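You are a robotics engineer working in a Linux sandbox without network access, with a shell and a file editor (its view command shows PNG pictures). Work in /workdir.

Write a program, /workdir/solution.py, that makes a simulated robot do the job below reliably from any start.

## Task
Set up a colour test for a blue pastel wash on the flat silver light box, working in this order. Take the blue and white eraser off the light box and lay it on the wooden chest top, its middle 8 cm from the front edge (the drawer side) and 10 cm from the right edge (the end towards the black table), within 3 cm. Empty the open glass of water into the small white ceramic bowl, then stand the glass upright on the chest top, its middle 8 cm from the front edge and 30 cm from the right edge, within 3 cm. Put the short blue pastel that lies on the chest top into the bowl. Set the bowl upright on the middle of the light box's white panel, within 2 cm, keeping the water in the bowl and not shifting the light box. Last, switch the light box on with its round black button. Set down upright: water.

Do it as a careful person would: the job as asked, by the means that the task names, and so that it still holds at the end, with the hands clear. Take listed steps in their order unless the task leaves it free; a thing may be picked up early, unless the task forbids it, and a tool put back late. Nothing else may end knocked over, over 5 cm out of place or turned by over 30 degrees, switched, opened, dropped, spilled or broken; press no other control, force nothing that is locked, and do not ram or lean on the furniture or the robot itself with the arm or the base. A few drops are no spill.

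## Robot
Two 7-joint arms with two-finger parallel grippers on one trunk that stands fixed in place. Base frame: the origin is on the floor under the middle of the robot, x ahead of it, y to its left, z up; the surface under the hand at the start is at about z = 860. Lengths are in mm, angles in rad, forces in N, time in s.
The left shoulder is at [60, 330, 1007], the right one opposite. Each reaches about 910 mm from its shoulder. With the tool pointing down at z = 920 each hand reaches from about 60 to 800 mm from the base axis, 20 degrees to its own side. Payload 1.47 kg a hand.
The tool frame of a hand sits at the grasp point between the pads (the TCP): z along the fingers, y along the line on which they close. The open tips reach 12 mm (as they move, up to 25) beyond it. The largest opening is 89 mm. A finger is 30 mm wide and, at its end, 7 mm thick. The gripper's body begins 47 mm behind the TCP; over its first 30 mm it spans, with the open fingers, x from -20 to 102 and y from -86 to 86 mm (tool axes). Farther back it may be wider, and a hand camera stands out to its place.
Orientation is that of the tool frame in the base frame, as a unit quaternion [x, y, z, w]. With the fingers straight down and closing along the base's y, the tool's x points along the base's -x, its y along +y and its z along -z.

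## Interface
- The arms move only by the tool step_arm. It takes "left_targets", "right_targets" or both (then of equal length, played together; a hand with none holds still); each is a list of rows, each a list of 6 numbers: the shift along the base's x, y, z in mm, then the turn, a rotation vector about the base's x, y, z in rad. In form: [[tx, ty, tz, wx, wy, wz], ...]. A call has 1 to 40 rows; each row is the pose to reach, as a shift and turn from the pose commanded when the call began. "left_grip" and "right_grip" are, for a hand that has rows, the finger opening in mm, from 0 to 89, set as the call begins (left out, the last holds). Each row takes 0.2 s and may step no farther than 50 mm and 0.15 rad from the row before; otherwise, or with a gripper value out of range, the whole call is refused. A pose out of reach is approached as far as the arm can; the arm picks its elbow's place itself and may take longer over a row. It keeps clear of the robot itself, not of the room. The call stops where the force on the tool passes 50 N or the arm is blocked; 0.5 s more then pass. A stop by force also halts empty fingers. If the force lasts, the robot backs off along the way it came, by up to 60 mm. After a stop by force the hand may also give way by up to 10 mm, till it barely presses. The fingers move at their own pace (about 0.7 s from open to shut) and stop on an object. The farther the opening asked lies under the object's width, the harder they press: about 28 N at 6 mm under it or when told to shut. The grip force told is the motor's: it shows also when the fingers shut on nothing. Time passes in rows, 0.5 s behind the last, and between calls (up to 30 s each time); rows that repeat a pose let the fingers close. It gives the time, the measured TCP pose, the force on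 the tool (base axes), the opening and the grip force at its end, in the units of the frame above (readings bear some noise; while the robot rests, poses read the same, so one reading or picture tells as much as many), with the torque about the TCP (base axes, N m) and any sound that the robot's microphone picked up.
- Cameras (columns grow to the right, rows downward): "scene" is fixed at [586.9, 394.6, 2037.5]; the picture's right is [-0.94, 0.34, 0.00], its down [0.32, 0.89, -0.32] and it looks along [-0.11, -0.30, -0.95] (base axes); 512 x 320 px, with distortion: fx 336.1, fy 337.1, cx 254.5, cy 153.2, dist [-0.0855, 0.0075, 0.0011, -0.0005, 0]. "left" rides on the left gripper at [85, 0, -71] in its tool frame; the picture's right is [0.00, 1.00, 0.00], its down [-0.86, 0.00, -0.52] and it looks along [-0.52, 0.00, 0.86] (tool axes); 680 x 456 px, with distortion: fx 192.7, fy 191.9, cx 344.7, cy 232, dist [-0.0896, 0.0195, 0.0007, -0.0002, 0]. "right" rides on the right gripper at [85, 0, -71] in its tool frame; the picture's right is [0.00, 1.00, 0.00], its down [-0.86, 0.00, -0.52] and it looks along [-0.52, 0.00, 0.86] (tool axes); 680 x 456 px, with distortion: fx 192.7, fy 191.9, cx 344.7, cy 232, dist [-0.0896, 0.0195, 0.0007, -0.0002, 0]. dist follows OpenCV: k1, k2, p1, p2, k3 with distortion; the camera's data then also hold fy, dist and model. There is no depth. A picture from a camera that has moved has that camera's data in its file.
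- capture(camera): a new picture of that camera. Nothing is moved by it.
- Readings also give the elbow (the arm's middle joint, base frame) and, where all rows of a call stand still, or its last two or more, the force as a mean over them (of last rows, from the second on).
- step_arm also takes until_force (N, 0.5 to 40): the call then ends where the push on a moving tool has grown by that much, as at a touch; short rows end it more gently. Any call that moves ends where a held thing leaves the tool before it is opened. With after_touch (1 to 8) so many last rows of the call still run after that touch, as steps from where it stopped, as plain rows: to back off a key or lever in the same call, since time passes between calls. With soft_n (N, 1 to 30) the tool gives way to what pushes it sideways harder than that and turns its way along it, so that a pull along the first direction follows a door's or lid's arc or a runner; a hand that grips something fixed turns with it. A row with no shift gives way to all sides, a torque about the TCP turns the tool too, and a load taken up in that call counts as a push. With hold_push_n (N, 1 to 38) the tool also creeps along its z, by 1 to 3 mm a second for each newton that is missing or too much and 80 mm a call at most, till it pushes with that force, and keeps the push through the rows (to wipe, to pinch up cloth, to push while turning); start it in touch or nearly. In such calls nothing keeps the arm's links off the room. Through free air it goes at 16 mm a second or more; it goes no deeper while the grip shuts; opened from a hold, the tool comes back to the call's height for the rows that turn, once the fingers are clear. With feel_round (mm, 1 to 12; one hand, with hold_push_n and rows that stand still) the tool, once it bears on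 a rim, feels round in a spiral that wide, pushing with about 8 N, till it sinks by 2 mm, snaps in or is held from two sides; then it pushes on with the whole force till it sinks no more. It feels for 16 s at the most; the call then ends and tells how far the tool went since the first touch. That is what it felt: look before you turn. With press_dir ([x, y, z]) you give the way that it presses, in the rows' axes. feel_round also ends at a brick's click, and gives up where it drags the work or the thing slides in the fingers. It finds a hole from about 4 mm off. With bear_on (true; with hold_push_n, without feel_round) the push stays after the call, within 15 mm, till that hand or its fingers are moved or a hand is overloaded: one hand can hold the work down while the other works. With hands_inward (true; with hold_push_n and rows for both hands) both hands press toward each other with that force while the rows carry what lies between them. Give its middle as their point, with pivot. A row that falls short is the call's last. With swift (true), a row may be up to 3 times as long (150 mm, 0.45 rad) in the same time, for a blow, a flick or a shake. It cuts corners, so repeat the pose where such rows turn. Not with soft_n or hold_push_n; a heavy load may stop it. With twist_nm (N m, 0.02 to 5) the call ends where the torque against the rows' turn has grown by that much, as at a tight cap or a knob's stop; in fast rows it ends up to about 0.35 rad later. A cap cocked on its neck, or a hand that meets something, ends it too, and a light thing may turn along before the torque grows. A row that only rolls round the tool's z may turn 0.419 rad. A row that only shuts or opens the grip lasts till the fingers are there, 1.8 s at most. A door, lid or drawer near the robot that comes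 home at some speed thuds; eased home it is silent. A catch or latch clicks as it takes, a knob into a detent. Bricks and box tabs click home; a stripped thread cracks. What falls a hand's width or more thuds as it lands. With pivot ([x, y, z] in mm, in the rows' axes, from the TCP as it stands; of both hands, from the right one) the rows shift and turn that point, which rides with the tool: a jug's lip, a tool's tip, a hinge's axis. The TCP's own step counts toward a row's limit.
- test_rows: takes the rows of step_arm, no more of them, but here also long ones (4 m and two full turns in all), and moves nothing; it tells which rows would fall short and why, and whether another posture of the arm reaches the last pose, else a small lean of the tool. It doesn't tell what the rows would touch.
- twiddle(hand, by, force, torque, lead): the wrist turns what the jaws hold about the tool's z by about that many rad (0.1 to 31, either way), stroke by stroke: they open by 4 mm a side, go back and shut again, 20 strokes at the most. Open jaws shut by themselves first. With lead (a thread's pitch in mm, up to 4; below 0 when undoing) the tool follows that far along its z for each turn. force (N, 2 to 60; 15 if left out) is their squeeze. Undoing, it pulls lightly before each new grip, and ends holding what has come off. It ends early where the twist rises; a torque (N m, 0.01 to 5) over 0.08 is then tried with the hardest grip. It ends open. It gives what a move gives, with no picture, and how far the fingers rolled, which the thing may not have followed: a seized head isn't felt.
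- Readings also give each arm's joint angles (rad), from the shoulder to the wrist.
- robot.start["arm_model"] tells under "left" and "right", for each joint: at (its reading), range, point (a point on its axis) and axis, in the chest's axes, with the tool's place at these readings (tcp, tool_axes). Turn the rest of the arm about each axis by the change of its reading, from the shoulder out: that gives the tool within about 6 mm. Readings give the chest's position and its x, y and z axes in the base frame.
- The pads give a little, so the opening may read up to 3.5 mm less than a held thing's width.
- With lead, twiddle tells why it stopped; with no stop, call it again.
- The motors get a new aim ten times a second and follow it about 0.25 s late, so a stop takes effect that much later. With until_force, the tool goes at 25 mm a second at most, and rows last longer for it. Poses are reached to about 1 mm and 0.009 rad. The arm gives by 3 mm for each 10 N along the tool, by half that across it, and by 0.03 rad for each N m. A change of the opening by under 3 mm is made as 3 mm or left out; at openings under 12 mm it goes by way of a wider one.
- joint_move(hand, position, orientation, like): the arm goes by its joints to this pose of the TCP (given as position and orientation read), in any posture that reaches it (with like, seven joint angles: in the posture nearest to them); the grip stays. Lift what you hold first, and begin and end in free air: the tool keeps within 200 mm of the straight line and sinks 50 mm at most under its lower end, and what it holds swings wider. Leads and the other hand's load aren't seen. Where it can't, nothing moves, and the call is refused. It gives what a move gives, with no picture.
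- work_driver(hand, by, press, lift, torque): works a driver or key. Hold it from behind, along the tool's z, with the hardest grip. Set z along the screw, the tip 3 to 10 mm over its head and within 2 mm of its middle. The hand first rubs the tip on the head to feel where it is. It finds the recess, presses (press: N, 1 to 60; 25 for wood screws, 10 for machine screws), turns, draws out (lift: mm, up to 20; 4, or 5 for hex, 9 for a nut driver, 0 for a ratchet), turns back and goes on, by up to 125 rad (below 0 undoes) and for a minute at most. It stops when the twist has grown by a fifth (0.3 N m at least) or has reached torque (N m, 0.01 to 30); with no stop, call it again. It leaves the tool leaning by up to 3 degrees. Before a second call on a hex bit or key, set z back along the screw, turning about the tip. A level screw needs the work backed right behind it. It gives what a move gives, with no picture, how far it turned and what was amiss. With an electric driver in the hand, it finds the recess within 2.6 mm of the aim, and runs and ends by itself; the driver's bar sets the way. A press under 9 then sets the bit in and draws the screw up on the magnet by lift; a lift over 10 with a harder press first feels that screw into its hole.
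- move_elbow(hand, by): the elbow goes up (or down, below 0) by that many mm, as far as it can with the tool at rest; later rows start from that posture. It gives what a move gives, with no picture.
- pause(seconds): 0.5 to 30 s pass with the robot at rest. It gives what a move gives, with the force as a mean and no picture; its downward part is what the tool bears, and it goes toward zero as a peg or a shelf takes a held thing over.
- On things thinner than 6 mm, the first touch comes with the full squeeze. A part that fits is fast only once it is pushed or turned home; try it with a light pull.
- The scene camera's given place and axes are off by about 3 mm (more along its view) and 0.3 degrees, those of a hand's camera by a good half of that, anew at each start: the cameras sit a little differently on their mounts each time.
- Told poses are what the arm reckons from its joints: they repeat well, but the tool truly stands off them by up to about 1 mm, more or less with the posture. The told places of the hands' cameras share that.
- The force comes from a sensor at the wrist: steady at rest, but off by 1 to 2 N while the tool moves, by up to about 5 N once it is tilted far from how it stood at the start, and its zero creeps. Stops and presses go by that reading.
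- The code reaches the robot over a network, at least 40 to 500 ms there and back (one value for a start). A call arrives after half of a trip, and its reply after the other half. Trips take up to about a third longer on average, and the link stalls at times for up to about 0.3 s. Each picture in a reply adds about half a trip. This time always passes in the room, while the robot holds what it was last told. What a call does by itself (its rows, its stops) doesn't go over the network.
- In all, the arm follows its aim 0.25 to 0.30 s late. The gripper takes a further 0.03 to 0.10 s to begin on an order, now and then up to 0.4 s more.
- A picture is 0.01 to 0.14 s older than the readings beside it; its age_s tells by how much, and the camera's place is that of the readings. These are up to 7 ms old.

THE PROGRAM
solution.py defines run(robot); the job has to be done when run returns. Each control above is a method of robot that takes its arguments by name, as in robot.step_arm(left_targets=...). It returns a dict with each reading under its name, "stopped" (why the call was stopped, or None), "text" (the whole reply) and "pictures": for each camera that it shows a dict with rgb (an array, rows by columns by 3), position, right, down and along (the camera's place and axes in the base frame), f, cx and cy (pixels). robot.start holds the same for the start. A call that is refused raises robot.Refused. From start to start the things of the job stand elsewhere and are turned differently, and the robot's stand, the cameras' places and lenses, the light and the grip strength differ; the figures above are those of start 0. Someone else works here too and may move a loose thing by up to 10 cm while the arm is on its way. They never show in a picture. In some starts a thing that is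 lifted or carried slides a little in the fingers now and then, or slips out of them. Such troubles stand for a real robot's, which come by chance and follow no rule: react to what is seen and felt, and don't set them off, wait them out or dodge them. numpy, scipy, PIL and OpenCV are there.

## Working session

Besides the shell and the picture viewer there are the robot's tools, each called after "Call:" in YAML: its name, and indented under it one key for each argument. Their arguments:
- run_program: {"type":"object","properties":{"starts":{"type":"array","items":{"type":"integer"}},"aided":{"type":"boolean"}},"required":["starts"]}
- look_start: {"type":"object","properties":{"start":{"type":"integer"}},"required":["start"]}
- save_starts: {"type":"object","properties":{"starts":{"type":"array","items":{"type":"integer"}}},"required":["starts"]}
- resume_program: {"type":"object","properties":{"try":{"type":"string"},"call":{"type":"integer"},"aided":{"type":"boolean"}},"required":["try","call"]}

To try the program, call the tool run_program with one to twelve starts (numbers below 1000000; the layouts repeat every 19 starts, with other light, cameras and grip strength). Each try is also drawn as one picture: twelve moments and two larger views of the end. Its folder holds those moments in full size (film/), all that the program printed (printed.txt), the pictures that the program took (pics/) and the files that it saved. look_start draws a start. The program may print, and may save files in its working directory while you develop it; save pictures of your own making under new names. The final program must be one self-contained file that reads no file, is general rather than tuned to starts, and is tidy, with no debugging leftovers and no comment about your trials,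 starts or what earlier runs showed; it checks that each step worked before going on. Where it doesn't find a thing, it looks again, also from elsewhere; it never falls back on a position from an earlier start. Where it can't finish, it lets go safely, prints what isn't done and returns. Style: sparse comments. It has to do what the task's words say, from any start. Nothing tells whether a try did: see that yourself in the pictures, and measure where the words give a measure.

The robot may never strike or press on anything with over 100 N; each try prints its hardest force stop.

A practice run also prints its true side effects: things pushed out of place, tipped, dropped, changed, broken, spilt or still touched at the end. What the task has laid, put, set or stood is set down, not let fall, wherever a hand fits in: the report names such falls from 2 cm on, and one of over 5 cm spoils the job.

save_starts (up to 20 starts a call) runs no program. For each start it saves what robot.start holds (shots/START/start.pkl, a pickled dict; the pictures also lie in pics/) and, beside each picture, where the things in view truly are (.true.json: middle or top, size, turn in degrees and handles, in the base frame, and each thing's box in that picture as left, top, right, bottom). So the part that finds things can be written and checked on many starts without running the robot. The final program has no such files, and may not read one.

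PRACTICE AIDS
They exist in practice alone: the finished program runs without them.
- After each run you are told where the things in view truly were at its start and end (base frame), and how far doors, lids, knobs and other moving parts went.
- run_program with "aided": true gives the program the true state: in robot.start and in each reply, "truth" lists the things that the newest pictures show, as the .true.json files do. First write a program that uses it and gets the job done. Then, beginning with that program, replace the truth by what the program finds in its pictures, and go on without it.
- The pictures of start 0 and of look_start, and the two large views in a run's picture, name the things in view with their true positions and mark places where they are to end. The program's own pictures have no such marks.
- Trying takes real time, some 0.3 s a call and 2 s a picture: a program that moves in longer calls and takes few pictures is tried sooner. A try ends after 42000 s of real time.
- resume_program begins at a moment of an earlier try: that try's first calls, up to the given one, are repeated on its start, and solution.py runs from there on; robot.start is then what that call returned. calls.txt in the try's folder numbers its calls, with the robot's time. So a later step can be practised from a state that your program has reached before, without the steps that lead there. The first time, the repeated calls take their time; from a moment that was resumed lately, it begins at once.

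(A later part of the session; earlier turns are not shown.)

Call:
run_program:
  starts: [4,5,6,7,8,9,11,12,13,15,16,17]
  aided: true

```text
start 4: the program ran to its end; ended at 253 s after 125 calls; force stops 0; side effects: none; picture: runs/008_start4/film.png
truly, at the start (base frame, mm): eraser middle [419.0, 240.0, 888.0], turned -90.0 degrees; chest top top [484.0, 60.0, 860.0], turned -90.0 degrees; water jar middle [562.0, -30.0, 910.0], turned -91.0 degrees; small bowl middle [455.0, -246.0, 883.0], turned 13.0 degrees; cobalt pastel middle [249.0, -179.0, 866.0], turned 114.0 degrees; light box top top [439.0, 240.0, 882.0], turned -90.0 degrees; light box power button middle [290.0, 75.0, 882.0], slid to -0.0 (shut 0.0, open 2.0); light box middle [430.0, 240.0, 871.0], turned -90.0 degrees; plant sprayer trigger middle [590.0, -251.0, 1040.0], turned to -0.0 degrees (shut 0.0, open 20.0); jar lid middle [600.0, -140.0, 984.0], turned -90.0 degrees; plant sprayer middle [600.0, -280.0, 972.0], turned -70.0 degrees; rice jar middle [600.0, -140.0, 924.0], turned -90.0 degrees; light box plug middle [748.0, 120.0, 1000.0], turned -90.0 degrees; top chest drawer middle [417.0, 60.0, 756.0], slid to 0.0 (shut 0.0, open 413.0); light box cord middle [684.0, 208.0, 880.0]
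truly, at the end (base frame, mm): eraser middle [300.0, -270.0, 866.0], turned -90.0 degrees; chest top top [484.0, 60.0, 860.0], turned -90.0 degrees; water jar middle [300.0, -69.0, 910.0], turned -125.0 degrees; small bowl middle [441.0, 241.0, 905.0], turned -37.0 degrees; light box top top [439.0, 240.0, 882.0], turned -90.0 degrees; light box middle [430.0, 240.0, 871.0], turned -90.0 degrees; plant sprayer trigger middle [590.0, -251.0, 1040.0], turned to -0.0 degrees (shut 0.0, open 20.0); desk fan vanes middle [520.0, -682.0, 1065.0], turned to 0.0 degrees (shut 0.0, open 180.0)
truly, parts that move: light box power button slides from 0 (shut) to 2 (open) mm: -0 at the start, -0 to 2 on the way, -0 at the end; plant sprayer trigger turns from 0 (shut) to 20 (open) degrees: -0 at the start, -0 to -0 on the way, -0 at the end; top chest drawer slides from 0 (shut) to 413 (open) mm: 0 at the start, 0 to 0 on the way, 0 at the end; desk fan vanes turns from 0 (shut) to 180 (open) degrees: 0 at the start, 0 to 0 on the way, 0 at the end; second chest drawer slides from 0 (shut) to 413 (open) mm: 0 at the start, 0 to 0 on the way, 0 at the end; third chest drawer slides from 0 (shut) to 413 (open) mm: 0 at the start, 0 to 0 on the way, 0 at the end
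STEP survey
STEP move_eraser
STEP empty_glass
tipped 1.82 1.8
poured 0.33000000000000007
STEP stand_glass
STEP sink_pastel
STEP move_bowl
STEP switch_on
real 1688 s, cpu 43 s, 43 shots {'step_arm': 1441, 'joint_move': 19, 'capture': 69, 'test_rows': 51, 'pause': 18}

start 5: the program ran to its end; ended at 243 s after 125 calls; force stops 0; side effects: none; picture: runs/008_start5/film.png
truly, at the start (base frame, mm): eraser middle [419.0, 290.0, 888.0], turned -90.0 degrees; chest top top [484.0, 110.0, 860.0], turned -90.0 degrees; water jar middle [565.0, -2.0, 910.0], turned 93.0 degrees; small bowl middle [425.0, -183.0, 883.0], turned 73.0 degrees; cobalt pastel middle [499.0, -13.0, 866.0], turned 105.0 degrees; light box top top [439.0, 290.0, 882.0], turned -90.0 degrees; light box power button middle [290.0, 125.0, 882.0], slid to -0.0 (shut 0.0, open 2.0); light box middle [430.0, 290.0, 871.0], turned -90.0 degrees; plant sprayer trigger middle [589.0, -201.0, 1040.0], turned to -0.0 degrees (shut 0.0, open 20.0); jar lid middle [600.0, -90.0, 984.0], turned -90.0 degrees; plant sprayer middle [600.0, -230.0, 972.0], turned -70.0 degrees; rice jar middle [600.0, -90.0, 924.0], turned -90.0 degrees
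truly, at the end (base frame, mm): eraser middle [301.0, -221.0, 866.0], turned -90.0 degrees; chest top top [484.0, 110.0, 860.0], turned -90.0 degrees; water jar middle [301.0, -22.0, 910.0], turned 75.0 degrees; small bowl middle [439.0, 291.0, 905.0], turned 177.0 degrees; light box top top [439.0, 290.0, 882.0], turned -90.0 degrees; light box middle [430.0, 290.0, 871.0], turned -90.0 degrees; desk fan vanes middle [520.0, -632.0, 1065.0], turned to 0.0 degrees (shut 0.0, open 180.0); plant sprayer trigger middle [589.0, -201.0, 1040.0], turned to -0.0 degrees (shut 0.0, open 20.0)
truly, parts that move: light box power button slides from 0 (shut) to 2 (open) mm: -0 at the start, -0 to 2 on the way, -0 at the end; plant sprayer trigger turns from 0 (shut) to 20 (open) degrees: -0 at the start, -0 to -0 on the way, -0 at the end; desk fan vanes turns from 0 (shut) to 180 (open) degrees: 0 at the start, 0 to 0 on the way, 0 at the end; top chest drawer slides from 0 (shut) to 413 (open) mm: 0 at the start, 0 to 0 on the way, 0 at the end; second chest drawer slides from 0 (shut) to 413 (open) mm: 0 at the start, 0 to 0 on the way, 0 at the end
STEP survey
STEP move_eraser
STEP empty_glass
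tipped 0.89 0.89
poured 0.8199999999999998
STEP stand_glass
STEP sink_pastel
STEP move_bowl
STEP switch_on
real 1613 s, cpu 27 s, 43 shots {'step_arm': 1411, 'joint_move': 18, 'capture': 71, 'test_rows': 42, 'pause': 21}

start 6: the program ran to its end; ended at 285 s after 125 calls; force stops 0; side effects: none; picture: runs/008_start6/film.png
truly, at the start (base frame, mm): eraser middle [469.0, 290.0, 888.0], turned -90.0 degrees; chest top top [534.0, 110.0, 860.0], turned -90.0 degrees; water jar middle [520.0, 0.0, 910.0], turned -90.0 degrees; small bowl middle [510.0, -241.0, 883.0], turned -138.0 degrees; cobalt pastel middle [308.0, -99.0, 866.0], turned -49.0 degrees; light box top top [489.0, 290.0, 882.0], turned -90.0 degrees; light box power button middle [340.0, 125.0, 882.0], slid to -0.0 (shut 0.0, open 2.0); light box middle [480.0, 290.0, 871.0], turned -90.0 degrees; plant sprayer trigger middle [639.0, -201.0, 1040.0], turned to -0.0 degrees (shut 0.0, open 20.0); jar lid middle [650.0, -90.0, 984.0], turned -90.0 degrees; plant sprayer middle [650.0, -230.0, 972.0], turned -70.0 degrees; rice jar middle [650.0, -90.0, 924.0], turned -90.0 degrees
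truly, at the end (base frame, mm): eraser middle [350.0, -220.0, 866.0], turned -90.0 degrees; chest top top [534.0, 110.0, 860.0], turned -90.0 degrees; water jar middle [348.0, -20.0, 910.0], turned -111.0 degrees; small bowl middle [490.0, 290.0, 905.0], turned -140.0 degrees; light box top top [489.0, 290.0, 882.0], turned -90.0 degrees; light box middle [480.0, 290.0, 871.0], turned -90.0 degrees; desk fan vanes middle [570.0, -632.0, 1065.0], turned to 0.0 degrees (shut 0.0, open 180.0)
truly, parts that move: light box power button slides from 0 (shut) to 2 (open) mm: -0 at the start, -0 to 1.8 on the way, -0 at the end; plant sprayer trigger turns from 0 (shut) to 20 (open) degrees: -0 at the start, -0 to -0 on the way, -0 at the end; desk fan vanes turns from 0 (shut) to 180 (open) degrees: 0 at the start, 0 to 0 on the way, 0 at the end; top chest drawer slides from 0 (shut) to 413 (open) mm: 0 at the start, 0 to 0 on the way, 0 at the end; second chest drawer slides from 0 (shut) to 413 (open) mm: 0 at the start, 0 to 0 on the way, 0 at the end; desk fan speed dial turns from 0 (shut) to 120 (open) degrees: 0 at the start, 0 to 0 on the way, 0 at the end; third chest drawer slides from 0 (shut) to 413 (open) mm: 0 at the start, 0 to 0 on the way, 0 at the end
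STEP survey
STEP move_eraser
STEP empty_glass
tipped 1.84 1.81
poured 1.0
STEP stand_glass
STEP sink_pastel
STEP move_bowl
STEP switch_on
real 1722 s, cpu 49 s, 43 shots {'step_arm': 1456, 'joint_move': 21, 'capture': 80, 'test_rows': 64, 'pause': 21}

start 7: the program ran to its end; ended at 239 s after 125 calls; force stops 0; side effects: none; picture: runs/008_start7/film.png
truly, at the start (base frame, mm): eraser middle [419.0, 240.0, 888.0], turned -90.0 degrees; chest top top [484.0, 60.0, 860.0], turned -90.0 degrees; water jar middle [282.0, -130.0, 910.0], turned 117.0 degrees; small bowl middle [436.0, -193.0, 883.0], turned -111.0 degrees; cobalt pastel middle [383.0, -47.0, 866.0], turned -158.0 degrees; light box top top [439.0, 240.0, 882.0], turned -90.0 degrees; light box power button middle [290.0, 75.0, 882.0], slid to -0.0 (shut 0.0, open 2.0); light box middle [430.0, 240.0, 871.0], turned -90.0 degrees; plant sprayer trigger middle [589.0, -251.0, 1040.0], turned to -0.0 degrees (shut 0.0, open 20.0); jar lid middle [600.0, -140.0, 984.0], turned -90.0 degrees; plant sprayer middle [600.0, -280.0, 972.0], turned -70.0 degrees; rice jar middle [600.0, -140.0, 924.0], turned -90.0 degrees
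truly, at the end (base frame, mm): eraser middle [299.0, -270.0, 866.0], turned -73.0 degrees; chest top top [484.0, 60.0, 860.0], turned -90.0 degrees; water jar middle [300.0, -73.0, 910.0], turned 120.0 degrees; small bowl middle [440.0, 240.0, 905.0], turned -111.0 degrees; light box top top [439.0, 240.0, 882.0], turned -90.0 degrees; light box middle [430.0, 240.0, 871.0], turned -90.0 degrees; plant sprayer trigger middle [589.0, -251.0, 1040.0], turned to -0.0 degrees (shut 0.0, open 20.0); desk fan vanes middle [520.0, -682.0, 1065.0], turned to 0.0 degrees (shut 0.0, open 180.0)
truly, parts that move: light box power button slides from 0 (shut) to 2 (open) mm: -0 at the start, -0 to 2 on the way, -0 at the end; plant sprayer trigger turns from 0 (shut) to 20 (open) degrees: -0 at the start, -0 to -0 on the way, -0 at the end; desk fan vanes turns from 0 (shut) to 180 (open) degrees: 0 at the start, 0 to 0 on the way, 0 at the end; top chest drawer slides from 0 (shut) to 413 (open) mm: 0 at the start, 0 to 0 on the way, 0 at the end
STEP survey
STEP move_eraser
STEP empty_glass
tipped 1.82 1.85
poured 0.6599999999999997
STEP stand_glass
STEP sink_pastel
STEP move_bowl
STEP switch_on
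real 1621 s, cpu 23 s, 43 shots {'step_arm': 1438, 'joint_move': 21, 'capture': 66, 'test_rows': 37, 'pause': 20}

start 8: the program ran to its end; ended at 261 s after 125 calls; force stops 0; side effects: none; picture: runs/008_start8/film.png
truly, at the start (base frame, mm): eraser middle [469.0, 240.0, 888.0], turned -90.0 degrees; chest top top [534.0, 60.0, 860.0], turned -90.0 degrees; water jar middle [561.0, -50.0, 910.0], turned -93.0 degrees; small bowl middle [493.0, -212.0, 883.0], turned -157.0 degrees; cobalt pastel middle [645.0, -34.0, 866.0], turned -97.0 degrees; light box top top [489.0, 240.0, 882.0], turned -90.0 degrees; light box power button middle [340.0, 75.0, 882.0], slid to -0.0 (shut 0.0, open 2.0); light box middle [480.0, 240.0, 871.0], turned -90.0 degrees; plant sprayer trigger middle [640.0, -251.0, 1040.0], turned to -0.0 degrees (shut 0.0, open 20.0); jar lid middle [650.0, -140.0, 984.0], turned -90.0 degrees; plant sprayer middle [650.0, -280.0, 972.0], turned -70.0 degrees; rice jar middle [650.0, -140.0, 924.0], turned -90.0 degrees
truly, at the end (base frame, mm): eraser middle [350.0, -271.0, 866.0], turned -90.0 degrees; chest top top [534.0, 60.0, 860.0], turned -90.0 degrees; water jar middle [350.0, -71.0, 910.0], turned -128.0 degrees; small bowl middle [491.0, 241.0, 905.0], turned -156.0 degrees; light box top top [489.0, 240.0, 882.0], turned -90.0 degrees; light box middle [480.0, 240.0, 871.0], turned -90.0 degrees
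truly, parts that move: light box power button slides from 0 (shut) to 2 (open) mm: -0 at the start, -0 to 2 on the way, -0 at the end; plant sprayer trigger turns from 0 (shut) to 20 (open) degrees: -0 at the start, -0 to -0 on the way, -0 at the end; top chest drawer slides from 0 (shut) to 413 (open) mm: 0 at the start, 0 to 0 on the way, 0 at the end; second chest drawer slides from 0 (shut) to 413 (open) mm: 0 at the start, 0 to 0 on the way, 0 at the end
STEP survey
STEP move_eraser
STEP empty_glass
tipped 0.72 0.73
poured 0.94
STEP stand_glass
STEP sink_pastel
STEP move_bowl
STEP switch_on
real 1682 s, cpu 47 s, 43 shots {'step_arm': 1421, 'joint_move': 21, 'capture': 67, 'test_rows': 53, 'pause': 18}

start 9: the program ran to its end; ended at 253 s after 125 calls; force stops 0; side effects: none; picture: runs/008_start9/film.png
truly, at the start (base frame, mm): eraser middle [519.0, 290.0, 888.0], turned -90.0 degrees; chest top top [584.0, 110.0, 860.0], turned -90.0 degrees; water jar middle [449.0, -36.0, 910.0], turned -174.0 degrees; small bowl middle [519.0, -209.0, 883.0], turned 86.0 degrees; cobalt pastel middle [368.0, -97.0, 866.0], turned -139.0 degrees; light box top top [539.0, 290.0, 882.0], turned -90.0 degrees; light box power button middle [390.0, 125.0, 882.0], slid to -0.0 (shut 0.0, open 2.0); light box middle [530.0, 290.0, 871.0], turned -90.0 degrees; plant sprayer trigger middle [689.0, -201.0, 1040.0], turned to -0.0 degrees (shut 0.0, open 20.0); jar lid middle [700.0, -90.0, 984.0], turned -90.0 degrees; plant sprayer middle [700.0, -230.0, 972.0], turned -70.0 degrees
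truly, at the end (base frame, mm): eraser middle [400.0, -220.0, 866.0], turned -90.0 degrees; chest top top [584.0, 110.0, 860.0], turned -90.0 degrees; water jar middle [401.0, -20.0, 910.0], turned 173.0 degrees; small bowl middle [539.0, 289.0, 905.0], turned 88.0 degrees; light box top top [539.0, 290.0, 882.0], turned -90.0 degrees; light box middle [530.0, 290.0, 871.0], turned -90.0 degrees
truly, parts that move: light box power button slides from 0 (shut) to 2 (open) mm: -0 at the start, -0 to 1.8 on the way, -0 at the end; plant sprayer trigger turns from 0 (shut) to 20 (open) degrees: -0 at the start, -0 to -0 on the way, -0 at the end; top chest drawer slides from 0 (shut) to 413 (open) mm: 0 at the start, 0 to 0 on the way, 0 at the end; second chest drawer slides from 0 (shut) to 413 (open) mm: 0 at the start, 0 to 0 on the way, 0 at the end; third chest drawer slides from 0 (shut) to 413 (open) mm: 0 at the start, 0 to 0 on the way, 0 at the end; desk fan vanes turns from 0 (shut) to 180 (open) degrees: 0 at the start, 0 to 0 on the way, 0 at the end
STEP survey
STEP move_eraser
STEP empty_glass
tipped 1.41 1.43
poured 0.7799999999999998
STEP stand_glass
STEP sink_pastel
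STEP move_bowl
STEP switch_on
real 1723 s, cpu 36 s, 43 shots {'step_arm': 1521, 'joint_move': 19, 'capture': 67, 'test_rows': 45, 'pause': 20}

start 11: the program ran to its end; ended at 358 s after 155 calls; force stops 0; side effects: none; picture: runs/008_start11/film.png
truly, at the start (base frame, mm): eraser middle [519.0, 290.0, 888.0], turned -90.0 degrees; chest top top [584.0, 110.0, 860.0], turned -90.0 degrees; water jar middle [601.0, -29.0, 910.0], turned -87.0 degrees; small bowl middle [496.0, -249.0, 883.0], turned -80.0 degrees; cobalt pastel middle [488.0, -159.0, 866.0], turned -9.0 degrees; light box top top [539.0, 290.0, 882.0], turned -90.0 degrees; light box power button middle [390.0, 125.0, 882.0], slid to -0.0 (shut 0.0, open 2.0); light box middle [530.0, 290.0, 871.0], turned -90.0 degrees; plant sprayer trigger middle [689.0, -201.0, 1040.0], turned to -0.0 degrees (shut 0.0, open 20.0); jar lid middle [700.0, -90.0, 984.0], turned -90.0 degrees
truly, at the end (base frame, mm): eraser middle [399.0, -221.0, 866.0], turned -162.0 degrees; chest top top [584.0, 110.0, 860.0], turned -90.0 degrees; water jar middle [400.0, -21.0, 910.0], turned -121.0 degrees; small bowl middle [538.0, 292.0, 905.0], turned -81.0 degrees; light box top top [539.0, 290.0, 882.0], turned -90.0 degrees; light box middle [530.0, 290.0, 871.0], turned -90.0 degrees
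truly, parts that move: light box power button slides from 0 (shut) to 2 (open) mm: -0 at the start, -0 to 2 on the way, -0 at the end; plant sprayer trigger turns from 0 (shut) to 20 (open) degrees: -0 at the start, -0 to -0 on the way, -0 at the end; top chest drawer slides from 0 (shut) to 413 (open) mm: 0 at the start, 0 to 0 on the way, 0 at the end; second chest drawer slides from 0 (shut) to 413 (open) mm: 0 at the start, 0 to 0 on the way, 0 at the end; third chest drawer slides from 0 (shut) to 413 (open) mm: 0 at the start, 0 to 0 on the way, 0 at the end; desk fan vanes turns from 0 (shut) to 180 (open) degrees: 0 at the start, 0 to 0 on the way, 0 at the end; desk fan speed dial turns from 0 (shut) to 120 (open) degrees: 0 at the start, 0 to 0 on the way, 0 at the end
STEP survey
STEP move_eraser
STEP empty_glass
tipped 1.79 1.8
poured 0.3700000000000001
STEP stand_glass
STEP sink_pastel
STEP move_bowl
STEP switch_on
real 1865 s, cpu 59 s, 52 shots {'step_arm': 1521, 'joint_move': 21, 'capture': 96, 'test_rows': 89, 'pause': 29}

start 12: the program crashed; ended at 120 s after 49 calls; force stops 0; side effects: water jar is still touched; picture: runs/008_start12/film.png
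truly, at the start (base frame, mm): eraser middle [519.0, 290.0, 888.0], turned -90.0 degrees; chest top top [584.0, 110.0, 860.0], turned -90.0 degrees; water jar middle [653.0, 14.0, 910.0], turned 179.0 degrees; small bowl middle [542.0, -197.0, 883.0], turned 36.0 degrees; cobalt pastel middle [389.0, -148.0, 866.0], turned -126.0 degrees; light box top top [539.0, 290.0, 882.0], turned -90.0 degrees; light box power button middle [390.0, 125.0, 882.0], slid to -0.0 (shut 0.0, open 2.0); light box middle [530.0, 290.0, 871.0], turned -90.0 degrees; plant sprayer trigger middle [690.0, -201.0, 1040.0], turned to -0.0 degrees (shut 0.0, open 20.0); jar lid middle [700.0, -90.0, 984.0], turned -90.0 degrees
truly, at the end (base frame, mm): eraser middle [400.0, -220.0, 866.0], turned -90.0 degrees; chest top top [584.0, 110.0, 860.0], turned -90.0 degrees; water jar middle [515.0, -141.0, 937.0], turned 141.0 degrees; small bowl middle [528.0, -229.0, 883.0], turned 62.0 degrees; cobalt pastel middle [389.0, -148.0, 866.0], turned -126.0 degrees; light box top top [539.0, 290.0, 882.0], turned -90.0 degrees; light box middle [530.0, 290.0, 871.0], turned -90.0 degrees; plant sprayer trigger middle [690.0, -201.0, 1040.0], turned to -0.0 degrees (shut 0.0, open 20.0); jar lid middle [700.0, -90.0, 984.0], turned -90.0 degrees; rice jar middle [700.0, -90.0, 924.0], turned -90.0 degrees; plant sprayer middle [700.0, -230.0, 972.0], turned -70.0 degrees
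truly, parts that move: light box power button slides from 0 (shut) to 2 (open) mm: -0 at the start, -0 to -0 on the way, -0 at the end; plant sprayer trigger turns from 0 (shut) to 20 (open) degrees: -0 at the start, -0 to -0 on the way, -0 at the end; top chest drawer slides from 0 (shut) to 413 (open) mm: 0 at the start, 0 to 0 on the way, 0 at the end; second chest drawer slides from 0 (shut) to 413 (open) mm: 0 at the start, 0 to 0 on the way, 0 at the end; third chest drawer slides from 0 (shut) to 413 (open) mm: 0 at the start, 0 to 0 on the way, 0 at the end
STEP survey
STEP move_eraser
STEP empty_glass
real 245 s, cpu 34 s, 16 shots {'step_arm': 119, 'joint_move': 9, 'capture': 24, 'test_rows': 34}
Traceback (most recent call last):
  File "solution.py", line 759, in run
    try: _run(spy)
         ~~~~^^^^^
  File "solution.py", line 714, in run
    step()
    ~~~~^^
  File "solution.py", line 671, in empty_glass
    self.pour()
    ~~~~~~~~~^^
  File "solution.py", line 657, in pour
    self.carry(route[2:], 18)
    ~~~~~~~~~~^^^^^^^^^^^^^^^
  File "solution.py", line 566, in carry
    self.check_hold()
    ~~~~~~~~~~~~~~~^^
  File "solution.py", line 560, in check_hold
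    raise Slipped
<run_path>.Slipped

start 13: the program ran to its end; ended at 241 s after 125 calls; force stops 0; side effects: none; picture: runs/008_start13/film.png
truly, at the start (base frame, mm): eraser middle [469.0, 240.0, 888.0], turned -90.0 degrees; chest top top [534.0, 60.0, 860.0], turned -90.0 degrees; water jar middle [556.0, -170.0, 910.0], turned -177.0 degrees; small bowl middle [430.0, -180.0, 883.0], turned -90.0 degrees; cobalt pastel middle [615.0, -21.0, 866.0], turned 29.0 degrees; light box top top [489.0, 240.0, 882.0], turned -90.0 degrees; light box power button middle [340.0, 75.0, 882.0], slid to -0.0 (shut 0.0, open 2.0); light box middle [480.0, 240.0, 871.0], turned -90.0 degrees; plant sprayer trigger middle [639.0, -251.0, 1040.0], turned to -0.0 degrees (shut 0.0, open 20.0); jar lid middle [650.0, -140.0, 984.0], turned -90.0 degrees; plant sprayer middle [650.0, -280.0, 972.0], turned -70.0 degrees; rice jar middle [650.0, -140.0, 924.0], turned -90.0 degrees
truly, at the end (base frame, mm): eraser middle [350.0, -270.0, 866.0], turned -90.0 degrees; chest top top [534.0, 60.0, 860.0], turned -90.0 degrees; water jar middle [355.0, -68.0, 910.0], turned -153.0 degrees; small bowl middle [490.0, 241.0, 905.0], turned -159.0 degrees; light box top top [489.0, 240.0, 882.0], turned -90.0 degrees; light box middle [480.0, 240.0, 871.0], turned -90.0 degrees
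truly, parts that move: light box power button slides from 0 (shut) to 2 (open) mm: -0 at the start, -0 to 2 on the way, -0 at the end; plant sprayer trigger turns from 0 (shut) to 20 (open) degrees: -0 at the start, -0 to -0 on the way, -0 at the end; top chest drawer slides from 0 (shut) to 413 (open) mm: 0 at the start, 0 to 0 on the way, 0 at the end; second chest drawer slides from 0 (shut) to 413 (open) mm: 0 at the start, 0 to 0 on the way, 0 at the end
STEP survey
STEP move_eraser
STEP empty_glass
tipped 2.28 2.29
poured 0.3799999999999999
STEP stand_glass
STEP sink_pastel
STEP move_bowl
STEP switch_on
real 1943 s, cpu 20 s, 43 shots {'step_arm': 1699, 'joint_move': 33, 'capture': 68, 'test_rows': 65, 'pause': 48}

start 15: the program ran to its end; ended at 261 s after 125 calls; force stops 0; side effects: none; picture: runs/008_start15/film.png
truly, at the start (base frame, mm): eraser middle [419.0, 290.0, 888.0], turned -90.0 degrees; chest top top [484.0, 110.0, 860.0], turned -90.0 degrees; water jar middle [655.0, 11.0, 910.0], turned -7.0 degrees; small bowl middle [420.0, -165.0, 883.0], turned -76.0 degrees; cobalt pastel middle [376.0, 37.0, 866.0], turned 162.0 degrees; light box top top [439.0, 290.0, 882.0], turned -90.0 degrees; light box power button middle [290.0, 125.0, 882.0], slid to -0.0 (shut 0.0, open 2.0); light box middle [430.0, 290.0, 871.0], turned -90.0 degrees; plant sprayer trigger middle [589.0, -201.0, 1040.0], turned to -0.0 degrees (shut 0.0, open 20.0); jar lid middle [600.0, -90.0, 984.0], turned -90.0 degrees; plant sprayer middle [600.0, -230.0, 972.0], turned -70.0 degrees; rice jar middle [600.0, -90.0, 924.0], turned -90.0 degrees; light box plug middle [748.0, 170.0, 1000.0], turned -90.0 degrees; top chest drawer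 middle [417.0, 110.0, 756.0], slid to 0.0 (shut 0.0, open 413.0)
truly, at the end (base frame, mm): eraser middle [299.0, -220.0, 866.0], turned -90.0 degrees; chest top top [484.0, 110.0, 860.0], turned -90.0 degrees; water jar middle [300.0, -20.0, 910.0], turned -77.0 degrees; small bowl middle [441.0, 290.0, 905.0], turned -75.0 degrees; light box top top [439.0, 290.0, 882.0], turned -90.0 degrees; light box middle [430.0, 290.0, 871.0], turned -90.0 degrees; desk fan vanes middle [520.0, -632.0, 1065.0], turned to 0.0 degrees (shut 0.0, open 180.0); plant sprayer trigger middle [589.0, -201.0, 1040.0], turned to -0.0 degrees (shut 0.0, open 20.0)
truly, parts that move: light box power button slides from 0 (shut) to 2 (open) mm: -0 at the start, -0 to 2 on the way, -0 at the end; plant sprayer trigger turns from 0 (shut) to 20 (open) degrees: -0 at the start, -0 to -0 on the way, -0 at the end; top chest drawer slides from 0 (shut) to 413 (open) mm: 0 at the start, 0 to 0 on the way, 0 at the end; desk fan vanes turns from 0 (shut) to 180 (open) degrees: 0 at the start, 0 to 0 on the way, 0 at the end; second chest drawer slides from 0 (shut) to 413 (open) mm: 0 at the start, 0 to 0 on the way, 0 at the end
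STEP survey
STEP move_eraser
STEP empty_glass
tipped 1.55 1.52
poured 0.74
STEP stand_glass
STEP sink_pastel
STEP move_bowl
STEP switch_on
real 1710 s, cpu 27 s, 43 shots {'step_arm': 1501, 'joint_move': 19, 'capture': 75, 'test_rows': 40, 'pause': 26}

start 16: the program ran to its end; ended at 278 s after 125 calls; force stops 0; side effects: none; picture: runs/008_start16/film.png
truly, at the start (base frame, mm): eraser middle [519.0, 290.0, 888.0], turned -90.0 degrees; chest top top [584.0, 110.0, 860.0], turned -90.0 degrees; water jar middle [570.0, 0.0, 910.0], turned -90.0 degrees; small bowl middle [480.0, -130.0, 883.0], turned -90.0 degrees; cobalt pastel middle [635.0, -69.0, 866.0], turned -30.0 degrees; light box top top [539.0, 290.0, 882.0], turned -90.0 degrees; light box power button middle [390.0, 125.0, 882.0], slid to -0.0 (shut 0.0, open 2.0); light box middle [530.0, 290.0, 871.0], turned -90.0 degrees; plant sprayer trigger middle [690.0, -201.0, 1040.0], turned to -0.0 degrees (shut 0.0, open 20.0); jar lid middle [700.0, -90.0, 984.0], turned -90.0 degrees; plant sprayer middle [700.0, -230.0, 972.0], turned -70.0 degrees
truly, at the end (base frame, mm): eraser middle [400.0, -219.0, 866.0], turned -90.0 degrees; chest top top [584.0, 110.0, 860.0], turned -90.0 degrees; water jar middle [400.0, -21.0, 910.0], turned -107.0 degrees; small bowl middle [539.0, 290.0, 905.0], turned -55.0 degrees; light box top top [539.0, 290.0, 882.0], turned -90.0 degrees; light box middle [530.0, 290.0, 871.0], turned -90.0 degrees
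truly, parts that move: light box power button slides from 0 (shut) to 2 (open) mm: -0 at the start, -0 to 2 on the way, -0 at the end; plant sprayer trigger turns from 0 (shut) to 20 (open) degrees: -0 at the start, -0 to -0 on the way, -0 at the end; top chest drawer slides from 0 (shut) to 413 (open) mm: 0 at the start, 0 to 0 on the way, 0 at the end; second chest drawer slides from 0 (shut) to 413 (open) mm: 0 at the start, 0 to 0 on the way, 0 at the end; third chest drawer slides from 0 (shut) to 413 (open) mm: 0 at the start, 0 to 0 on the way, 0 at the end
STEP survey
STEP move_eraser
STEP empty_glass
tipped 1.87 1.87
poured 0.74
STEP stand_glass
STEP sink_pastel
STEP move_bowl
STEP switch_on
real 1691 s, cpu 22 s, 43 shots {'step_arm': 1487, 'joint_move': 19, 'capture': 92, 'test_rows': 39, 'pause': 22}

start 17: the program ran to its end; ended at 271 s after 125 calls; force stops 0; side effects: none; picture: runs/008_start17/film.png
truly, at the start (base frame, mm): eraser middle [519.0, 290.0, 888.0], turned -90.0 degrees; chest top top [584.0, 110.0, 860.0], turned -90.0 degrees; water jar middle [610.0, -89.0, 910.0], turned 179.0 degrees; small bowl middle [510.0, -218.0, 883.0], turned -175.0 degrees; cobalt pastel middle [669.0, -13.0, 866.0], turned -61.0 degrees; light box top top [539.0, 290.0, 882.0], turned -90.0 degrees; light box power button middle [390.0, 125.0, 882.0], slid to -0.0 (shut 0.0, open 2.0); light box middle [530.0, 290.0, 871.0], turned -90.0 degrees; plant sprayer trigger middle [690.0, -201.0, 1040.0], turned to -0.0 degrees (shut 0.0, open 20.0)
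truly, at the end (base frame, mm): eraser middle [400.0, -220.0, 866.0], turned -142.0 degrees; chest top top [584.0, 110.0, 860.0], turned -90.0 degrees; water jar middle [402.0, -23.0, 910.0], turned 164.0 degrees; small bowl middle [539.0, 290.0, 905.0], turned -175.0 degrees; light box top top [539.0, 290.0, 882.0], turned -90.0 degrees; light box middle [530.0, 290.0, 871.0], turned -90.0 degrees
truly, parts that move: light box power button slides from 0 (shut) to 2 (open) mm: -0 at the start, -0 to 2 on the way, -0 at the end; plant sprayer trigger turns from 0 (shut) to 20 (open) degrees: -0 at the start, -0 to -0 on the way, -0 at the end; top chest drawer slides from 0 (shut) to 413 (open) mm: 0 at the start, 0 to 0 on the way, 0 at the end; second chest drawer slides from 0 (shut) to 413 (open) mm: 0 at the start, 0 to 0 on the way, 0 at the end; third chest drawer slides from 0 (shut) to 413 (open) mm: 0 at the start, 0 to 0 on the way, 0 at the end; desk fan vanes turns from 0 (shut) to 180 (open) degrees: 0 at the start, 0 to 0 on the way, 0 at the end; desk fan speed dial turns from 0 (shut) to 120 (open) degrees: 0 at the start, 0 to 0 on the way, 0 at the end
STEP survey
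STEP move_eraser
STEP empty_glass
tipped 1.02 1.06
poured 0.9199999999999999
STEP stand_glass
STEP sink_pastel
STEP move_bowl
STEP switch_on
real 1724 s, cpu 39 s, 43 shots {'step_arm': 1481, 'joint_move': 20, 'capture': 76, 'test_rows': 49, 'pause': 29}
```

```bash
cd /workdir; ls; ls runs src dev; cat src/1_head.py src/2_arm.py
```

```text
dev
pics
runs
shots
solution.py
src
start0
dev:
a.png
b.png
base.py
cam.py
data.py
eyes_truth.py
hooks.py
kin.py
m_left.png
m_right.png
m_scene.png
mont.py
plantest.py
truth.py

runs:
002_start0
003_start0
004_start0
005_start0
006_start0
007_start1
007_start2
007_start3
008_start11
008_start12
008_start13
008_start15
008_start16
008_start17
008_start4
008_start5
008_start6
008_start7
008_start8
008_start9

src:
1_head.py
2_arm.py
4_job.py
"""Colour test for a blue pastel wash: eraser off, water and pastel into the bowl, bowl on, light on.

Lengths are in mm, angles in rad. Poses are 4 x 4 matrices in the base frame.
"""
from collections import namedtuple
from itertools import product

import cv2
import numpy as np
from scipy.spatial.transform import Rotation, Slerp

TOP = 860.0
BOX_SIZE, BOX_HEIGHT = np.array([320.0, 420.0]), 22.0
GLASS_RADIUS, GLASS_HEIGHT = 37.0, 100.0
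BOWL_RADIUS, BOWL_HEIGHT, BOWL_FLOOR, BOWL_FLARE = 59.0, 46.0, 7.0, 0.3
SIZE = {"eraser": (62.0, 22.0, 12.0), "pastel": (29.0, 13.5, 13.0)}
FROM_EDGES = {"eraser": (80.0, 100.0), "glass": (80.0, 300.0)}
WIDE_OPEN = 89.0
POUR_TILT = np.radians(106)
UP = np.array([0.0, 0.0, 1.0])

Plan = namedtuple("Plan", "cost arm path joints choice")


class Stuck(Exception):
    """A step cannot be finished."""


# ---------------------------------------------------------------- geometry

def shift(*xyz):
    pose = np.eye(4)
    pose[:3, 3] = np.hstack(xyz)
    return pose


def turn(axis, angle):
    i, j = {"x": (1, 2), "y": (2, 0), "z": (0, 1)}[axis]
    pose = np.eye(4)
    pose[i, i] = pose[j, j] = np.cos(angle)
    pose[j, i], pose[i, j] = np.sin(angle), -np.sin(angle)
    return pose


def place(pose):
    return pose[..., :3, 3]


def yaw_of(pose):
    return np.arctan2(pose[1, 0], pose[0, 0])


def apply(pose, points):
    return np.asarray(points, float) @ np.swapaxes(pose[..., :3, :3], -1, -2) + place(pose)[..., None, :]


def apart(a, b):
    return np.linalg.norm(place(a)[:2] - place(b)[:2])


def raised(pose, by):
    return shift(0, 0, by) @ pose


def at_least(pose, z):
    return raised(pose, max(0.0, z - pose[2, 3]))


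def wrap(angle):
    return (angle + np.pi) % (2 * np.pi) - np.pi


def compass(count):
    return np.arange(count) * 2 * np.pi / count


def ring(radius, z, count):
    return np.c_[radius * np.cos(compass(count)), radius * np.sin(compass(count)), np.full(count, z)]


def pointing(azimuth, lean, roll=0.0):
    """Fingers down and leaning towards the azimuth; unrolled, the camera is on that side."""
    return turn("z", azimuth) @ turn("y", -lean) @ turn("x", np.pi) @ turn("z", roll)


def resample(poses, at):
    knots = np.arange(len(poses))
    out = np.tile(np.eye(4), (len(at), 1, 1))
    out[:, :3, :3] = Slerp(knots, Rotation.from_matrix(poses[:, :3, :3]))(at).as_matrix()
    out[:, :3, 3] = np.transpose([np.interp(at, knots, column) for column in place(poses).T])
    return out


def lengths(poses, step, angle):
    """Way gone at each pose, counted in steps of that shift or turn."""
    turns = Rotation.from_matrix(poses[:, :3, :3])
    parts = np.maximum(np.linalg.norm(np.diff(place(poses), axis=0), axis=1) / step,
                       (turns[1:] * turns[:-1].inv()).magnitude() / angle)
    return np.r_[0, np.cumsum(parts + 1e-6)]


def through(*poses):
    poses = np.array(poses)
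    counts = np.ceil(np.diff(lengths(poses, 20, 0.14))).astype(int)
    return resample(poses, np.hstack([0] + [k + np.arange(1, n + 1) / n for k, n in enumerate(counts)]))


# ---------------------------------------------------------------- arms

def tip_reach(opening):
    """How far the finger tips stand beyond the TCP; the linkage swings them out as they shut."""
    return np.sqrt(55.0 ** 2 - (opening / 2 - 8.2) ** 2) - 29.3


def finger_balls(opening):
    y, z = opening / 2, tip_reach(opening)
    one = [(x, y + 3.5, z - 3.5, 3.5) for x in (-11.5, 0, 11.5)]
    one += [(x, y + 6, z - back, 7) for x in (-9, 9) for back in (17, 32)]
    return np.vstack([one, np.multiply(one, (1, -1, 1, 1))])


def body_balls(opening):
    y, z = opening / 2, tip_reach(opening)
    side = [(0, y + 18, z - 55, 13), (0, y + 32, z - 78, 11), (0, 31, -69, 24), (0, 22, -100, 31)]
    middle = [(0, 0, -69, 23), (0, 0, -135, 42), (0, 0, -175, 45), (0, 0, -215, 47), (0, 0, -255, 52),
              (-42, 0, -101, 27), (92, 0, -82, 21), (62, 0, -108, 12)]
    return np.vstack([side, np.multiply(side, (1, -1, 1, 1)), middle])


class Arm:
    """One arm's kinematics and moves. `state` holds the robot's latest readings."""

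    def __init__(self, robot, side, state):
        self.robot, self.side, self.state = robot, side, state
        model = robot.start["arm_model"][side]
        trunk = shift(robot.start["chest position"])
        trunk[:3, :3] = np.transpose(robot.start["chest axes"])
        self.zero, self.limits = np.array(model["at"]), np.array(model["range"])
        self.points = apply(trunk, model["point"])
        self.axes = np.array(model["axis"]) @ trunk[:3, :3].T
        self.tool = shift(model["tcp"])
        self.tool[:3, :3] = np.transpose(model["tool_axes"])
        self.tool = trunk @ self.tool
        self.shoulder = self.points[0]
        # The elbow is neither folded nor stretched, and the wrist stays off its straight, singular posture.
        self.limits[3], self.limits[5] = (0.55, 2.9), (0.22, 2.7)

    def read(self, name):
        return np.array(self.state[f"{self.side}_{name}"], float)

    @property
    def pose(self):
        pose = shift(self.read("position"))
        pose[:3, :3] = Rotation.from_quat(self.read("orientation")).as_matrix()
        return pose

    @property
    def joints(self):
        return self.read("joint angles")

    @property
    def opening(self):
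        return float(self.read("gripper_width"))

    def bearing(self, pose):
        x, y, _ = place(pose) - self.shoulder
        return np.arctan2(y, x)

    def chain(self, joints):
        """Tool poses, joint places and joint axes for a batch of postures."""
        frame = np.tile(np.eye(4), (len(joints), 1, 1))
        link, points, axes = frame.copy(), [], []
        for point, axis, angle in zip(self.points, self.axes, (joints - self.zero).T):
            points.append(frame[:, :3, :3] @ point + place(frame))
            axes.append(frame[:, :3, :3] @ axis)
            link[:, :3, :3] = Rotation.from_rotvec(angle[:, None] * axis).as_matrix()
            link[:, :3, 3] = point - link[:, :3, :3] @ point
            frame = frame @ link
        return frame @ self.tool, np.stack(points, 1), np.stack(axes, 1)

    def follow(self, joints, paths):
        """Postures and joint places along a batch of paths, by least joint motion as the robot does it."""
        joints = np.tile(joints, (len(paths), 1))
        postures, places, misses = [], [], []
        for goal in paths.swapaxes(0, 1):
            for _ in range(3):
                tool, points, axes = self.chain(joints)
                error = np.c_[(place(goal) - place(tool)) / 1000,
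                              Rotation.from_matrix(goal[:, :3, :3] @ tool[:, :3, :3].swapaxes(1, 2)).as_rotvec()]
                rates = np.dstack([np.cross(axes, place(tool)[:, None] - points) / 1000, axes])
                square = rates.swapaxes(1, 2) @ rates + 1e-5 * np.eye(6)
                joints = joints + np.clip((rates @ np.linalg.solve(square, error[..., None]))[..., 0], -0.3, 0.3)
            postures.append(joints)
            places.append(points)
            misses.append(np.linalg.norm(error, axis=1))
        return np.stack(postures, 1), np.stack(places, 1), np.max(misses, axis=0)

    @staticmethod
    def link_balls(places):
        shoulder, elbow, wrist = places[..., 0, :], places[..., 3, :], places[..., 5, :]
        centres = [wrist + (elbow - wrist) * part for part in (0, 0.2, 0.4, 0.6, 0.8, 1)]
        centres += [elbow + (shoulder - elbow) * part for part in (0.33, 0.67, 1)]
        return np.stack(centres, -2), np.array([62, 55, 55, 60, 70, 75, 70, 70, 70.0])

    def swing(self, start, end):
        """A free way between two poses that winds the wrist in the direction it has room for."""
        leans, twists = [], []
        for pose in (start, end):
            axis = np.cross(-UP, pose[:3, 2])
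            lean = axis * np.arccos(np.clip(-pose[2, 2], -1, 1)) / max(np.linalg.norm(axis), 1e-9)
            twist = yaw_of(Rotation.from_rotvec(-lean).as_matrix() @ pose[:3, :3])
            leans.append(lean)
            twists.append(self.bearing(pose) + wrap(twist - self.bearing(pose)))
        way = []
        for part in np.linspace(0, 1, 5):
            pose = shift(place(start) + part * (place(end) - place(start)))
            pose[:3, :3] = Rotation.from_rotvec(leans[0] + part * (leans[1] - leans[0])).as_matrix()
            way.append(pose @ pointing(twists[0] + part * (twists[1] - twists[0]), 0))
        return way

    def send(self, rows, grip=None, **options):
        """Plays rows; returns why they were cut short, or None."""
        options[f"{self.side}_targets"] = np.asarray(rows, float).tolist()
        if grip is not None:
            options[f"{self.side}_grip"] = float(np.clip(grip, 0, WIDE_OPEN))
        reply = self.robot.step_arm(**options)
        self.state.update(reply)
        return reply["stopped"] or ("out of reach" if "out of reach" in reply["text"] else None)

    def rows_to(self, poses):
        now = self.pose
        return np.c_[place(poses) - place(now), Rotation.from_matrix(poses[:, :3, :3] @ now[:3, :3].T).as_rotvec()]

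    def play(self, poses, step=35.0, angle=0.11, **options):
        """Goes through the poses with a soft start and end; returns why it was cut short, or None."""
        poses = np.array([self.pose, *poses])
        gone = lengths(poses, step, angle)
        calls = int(np.ceil(gone[-1] / 36))
        count = int(np.ceil(gone[-1] / calls)) + 3
        pace = np.minimum(np.minimum(np.arange(1, count + 1), np.arange(count, 0, -1)), 4)
        for call in range(calls):
            at = np.interp((call + np.cumsum(pace) / pace.sum()) * gone[-1] / calls, gone, np.arange(len(poses)))
            stop = self.send(self.rows_to(resample(poses, at)), **options)
            if stop:
                return stop
        return None

    def feel(self, way, force, step=2.0):
        """Goes straight on until it touches something; returns why it stopped, or None."""
        count = int(np.clip(np.ceil(np.linalg.norm(way) / step), 1, 40))
        return self.send(np.outer(np.arange(1, count + 1) / count, np.r_[way, 0, 0, 0]), until_force=force)

    def grip(self, opening):
        self.send(np.zeros((3, 6)), grip=opening)
        return self.opening

    def load(self, seconds=1.0):
        self.state.update(self.robot.pause(seconds=seconds))
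        return -self.read("mean force")[2]

    def can_follow(self, path):
        picks = np.unique(np.linspace(0, len(path) - 1, 24).round().astype(int))
        reply = self.robot.test_rows(**{f"{self.side}_targets": self.rows_to(path[picks]).tolist()})
        return "fall short" not in reply["text"]


# ---------------------------------------------------------------- planning

class Room:
    """What is known of the things' poses, and how far a move keeps from them."""

    def __init__(self):
        self.things, self.bystanders = {}, []
        self.chest_size = None

    def on_chest(self, depth, width):
        """Pose on the chest top, measured from its front and right edges."""
        return self.things["chest"] @ shift(depth, width, 0)

    def posts(self, ignore=()):
        """Everything that stands about, as upright cylinders (x, y, radius, top)."""
        shapes = {"glass": [(0, GLASS_RADIUS, GLASS_HEIGHT)], "bowl": [(0, BOWL_RADIUS + 1, BOWL_HEIGHT)],
                  "eraser": [(x, 14, 12) for x in (-20, 0, 20)], "pastel": [(x, 8, 13) for x in (-7, 7)]}
        posts = list(self.bystanders)
        for name in shapes.keys() & self.things.keys() - set(ignore):
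            for along, radius, height in shapes[name]:
                x, y, z = place(self.things[name] @ shift(along, 0, height))
                posts.append((x, y, radius, z))
        return posts

    def gaps(self, centres, radii, ignore=()):
        """For each obstacle, the gap to the nearest of the balls."""
        def outside(aside, above):
            far = np.hypot(np.maximum(aside, 0), np.maximum(above, 0))
            return far + np.minimum(np.maximum(aside, above), 0)

        x, y, z = np.moveaxis(centres, -1, 0)
        for px, py, radius, top in self.posts(ignore):
            yield (outside(np.hypot(x - px, y - py) - radius, z - top) - radii).min(-1)
        if "box" in self.things and "box" not in ignore:
            local = apply(np.linalg.inv(self.things["box"]), centres)
            yield (outside((np.abs(local[..., :2]) - BOX_SIZE / 2).max(-1), local[..., 2]) - radii).min(-1)

    def surround_gaps(self, centres, radii):
        """Gaps to the top, to the walls behind and left of the chest, and to the table on its right."""
        yield (centres[..., 2] - TOP - radii).min(-1)
        if "chest" in self.things:
            depth, width, _ = np.moveaxis(apply(np.linalg.inv(self.things["chest"]), centres), -1, 0)
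            yield (self.chest_size[0] + 10 - depth - radii).min(-1)
            yield (self.chest_size[1] + 10 - width - radii).min(-1)
            yield (np.maximum(width + 190, 130 - depth) - radii).min(-1)

    def rank(self, arm, options, opening, joints=None, load=None, ignore=()):
        """The feasible ones of the options (extra cost, path, choice) as plans, best first."""
        longest = max(len(path) for _, path, _ in options)
        paths = np.array([path[np.minimum(np.arange(longest), len(path) - 1)] for _, path, _ in options])
        postures, places, miss = arm.follow(arm.joints if joints is None else joints, paths)
        slack = np.minimum(postures - arm.limits[:, 0], arm.limits[:, 1] - postures)
        fine = (miss < 0.004) & (slack.min(1) > np.minimum(slack[:, 0] - 0.05, 0)).all(1)
        cost = np.array([extra for extra, _, _ in options]) + (np.clip(1 - slack.min(1) / 0.4, 0, 2) ** 2).sum(1)
        cost += 0.02 * np.linalg.norm(np.diff(postures, axis=1), axis=2).sum(1)
        kept = np.flatnonzero(fine)
        if not len(kept):
            return []

        body = body_balls(opening)
        front = np.vstack([finger_balls(opening)] + ([] if load is None else [load]))
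        links, link_radii = arm.link_balls(places[kept])
        centres, radii = np.concatenate([apply(paths[kept], body[:, :3]), links], 2), np.r_[body[:, 3], link_radii]
        gaps = np.array([*self.gaps(centres, radii, ignore), *self.surround_gaps(centres, radii),
                         *self.gaps(apply(paths[kept], front[:, :3]), front[:, 3], ignore)])
        clear = (gaps.min(2) > np.minimum(gaps[:, :, 0] - 1, 2)).all(0)
        close = np.clip(1 - gaps / 25, 0, 2) ** 2
        cost[kept] += (2 * close.max(2) + 2 * close.mean(2)).sum(0)
        plans = [Plan(cost[k], arm, options[k][1], postures[k, -1], options[k][2]) for k in kept[clear]]
        return sorted(plans, key=lambda plan: plan.cost)
```

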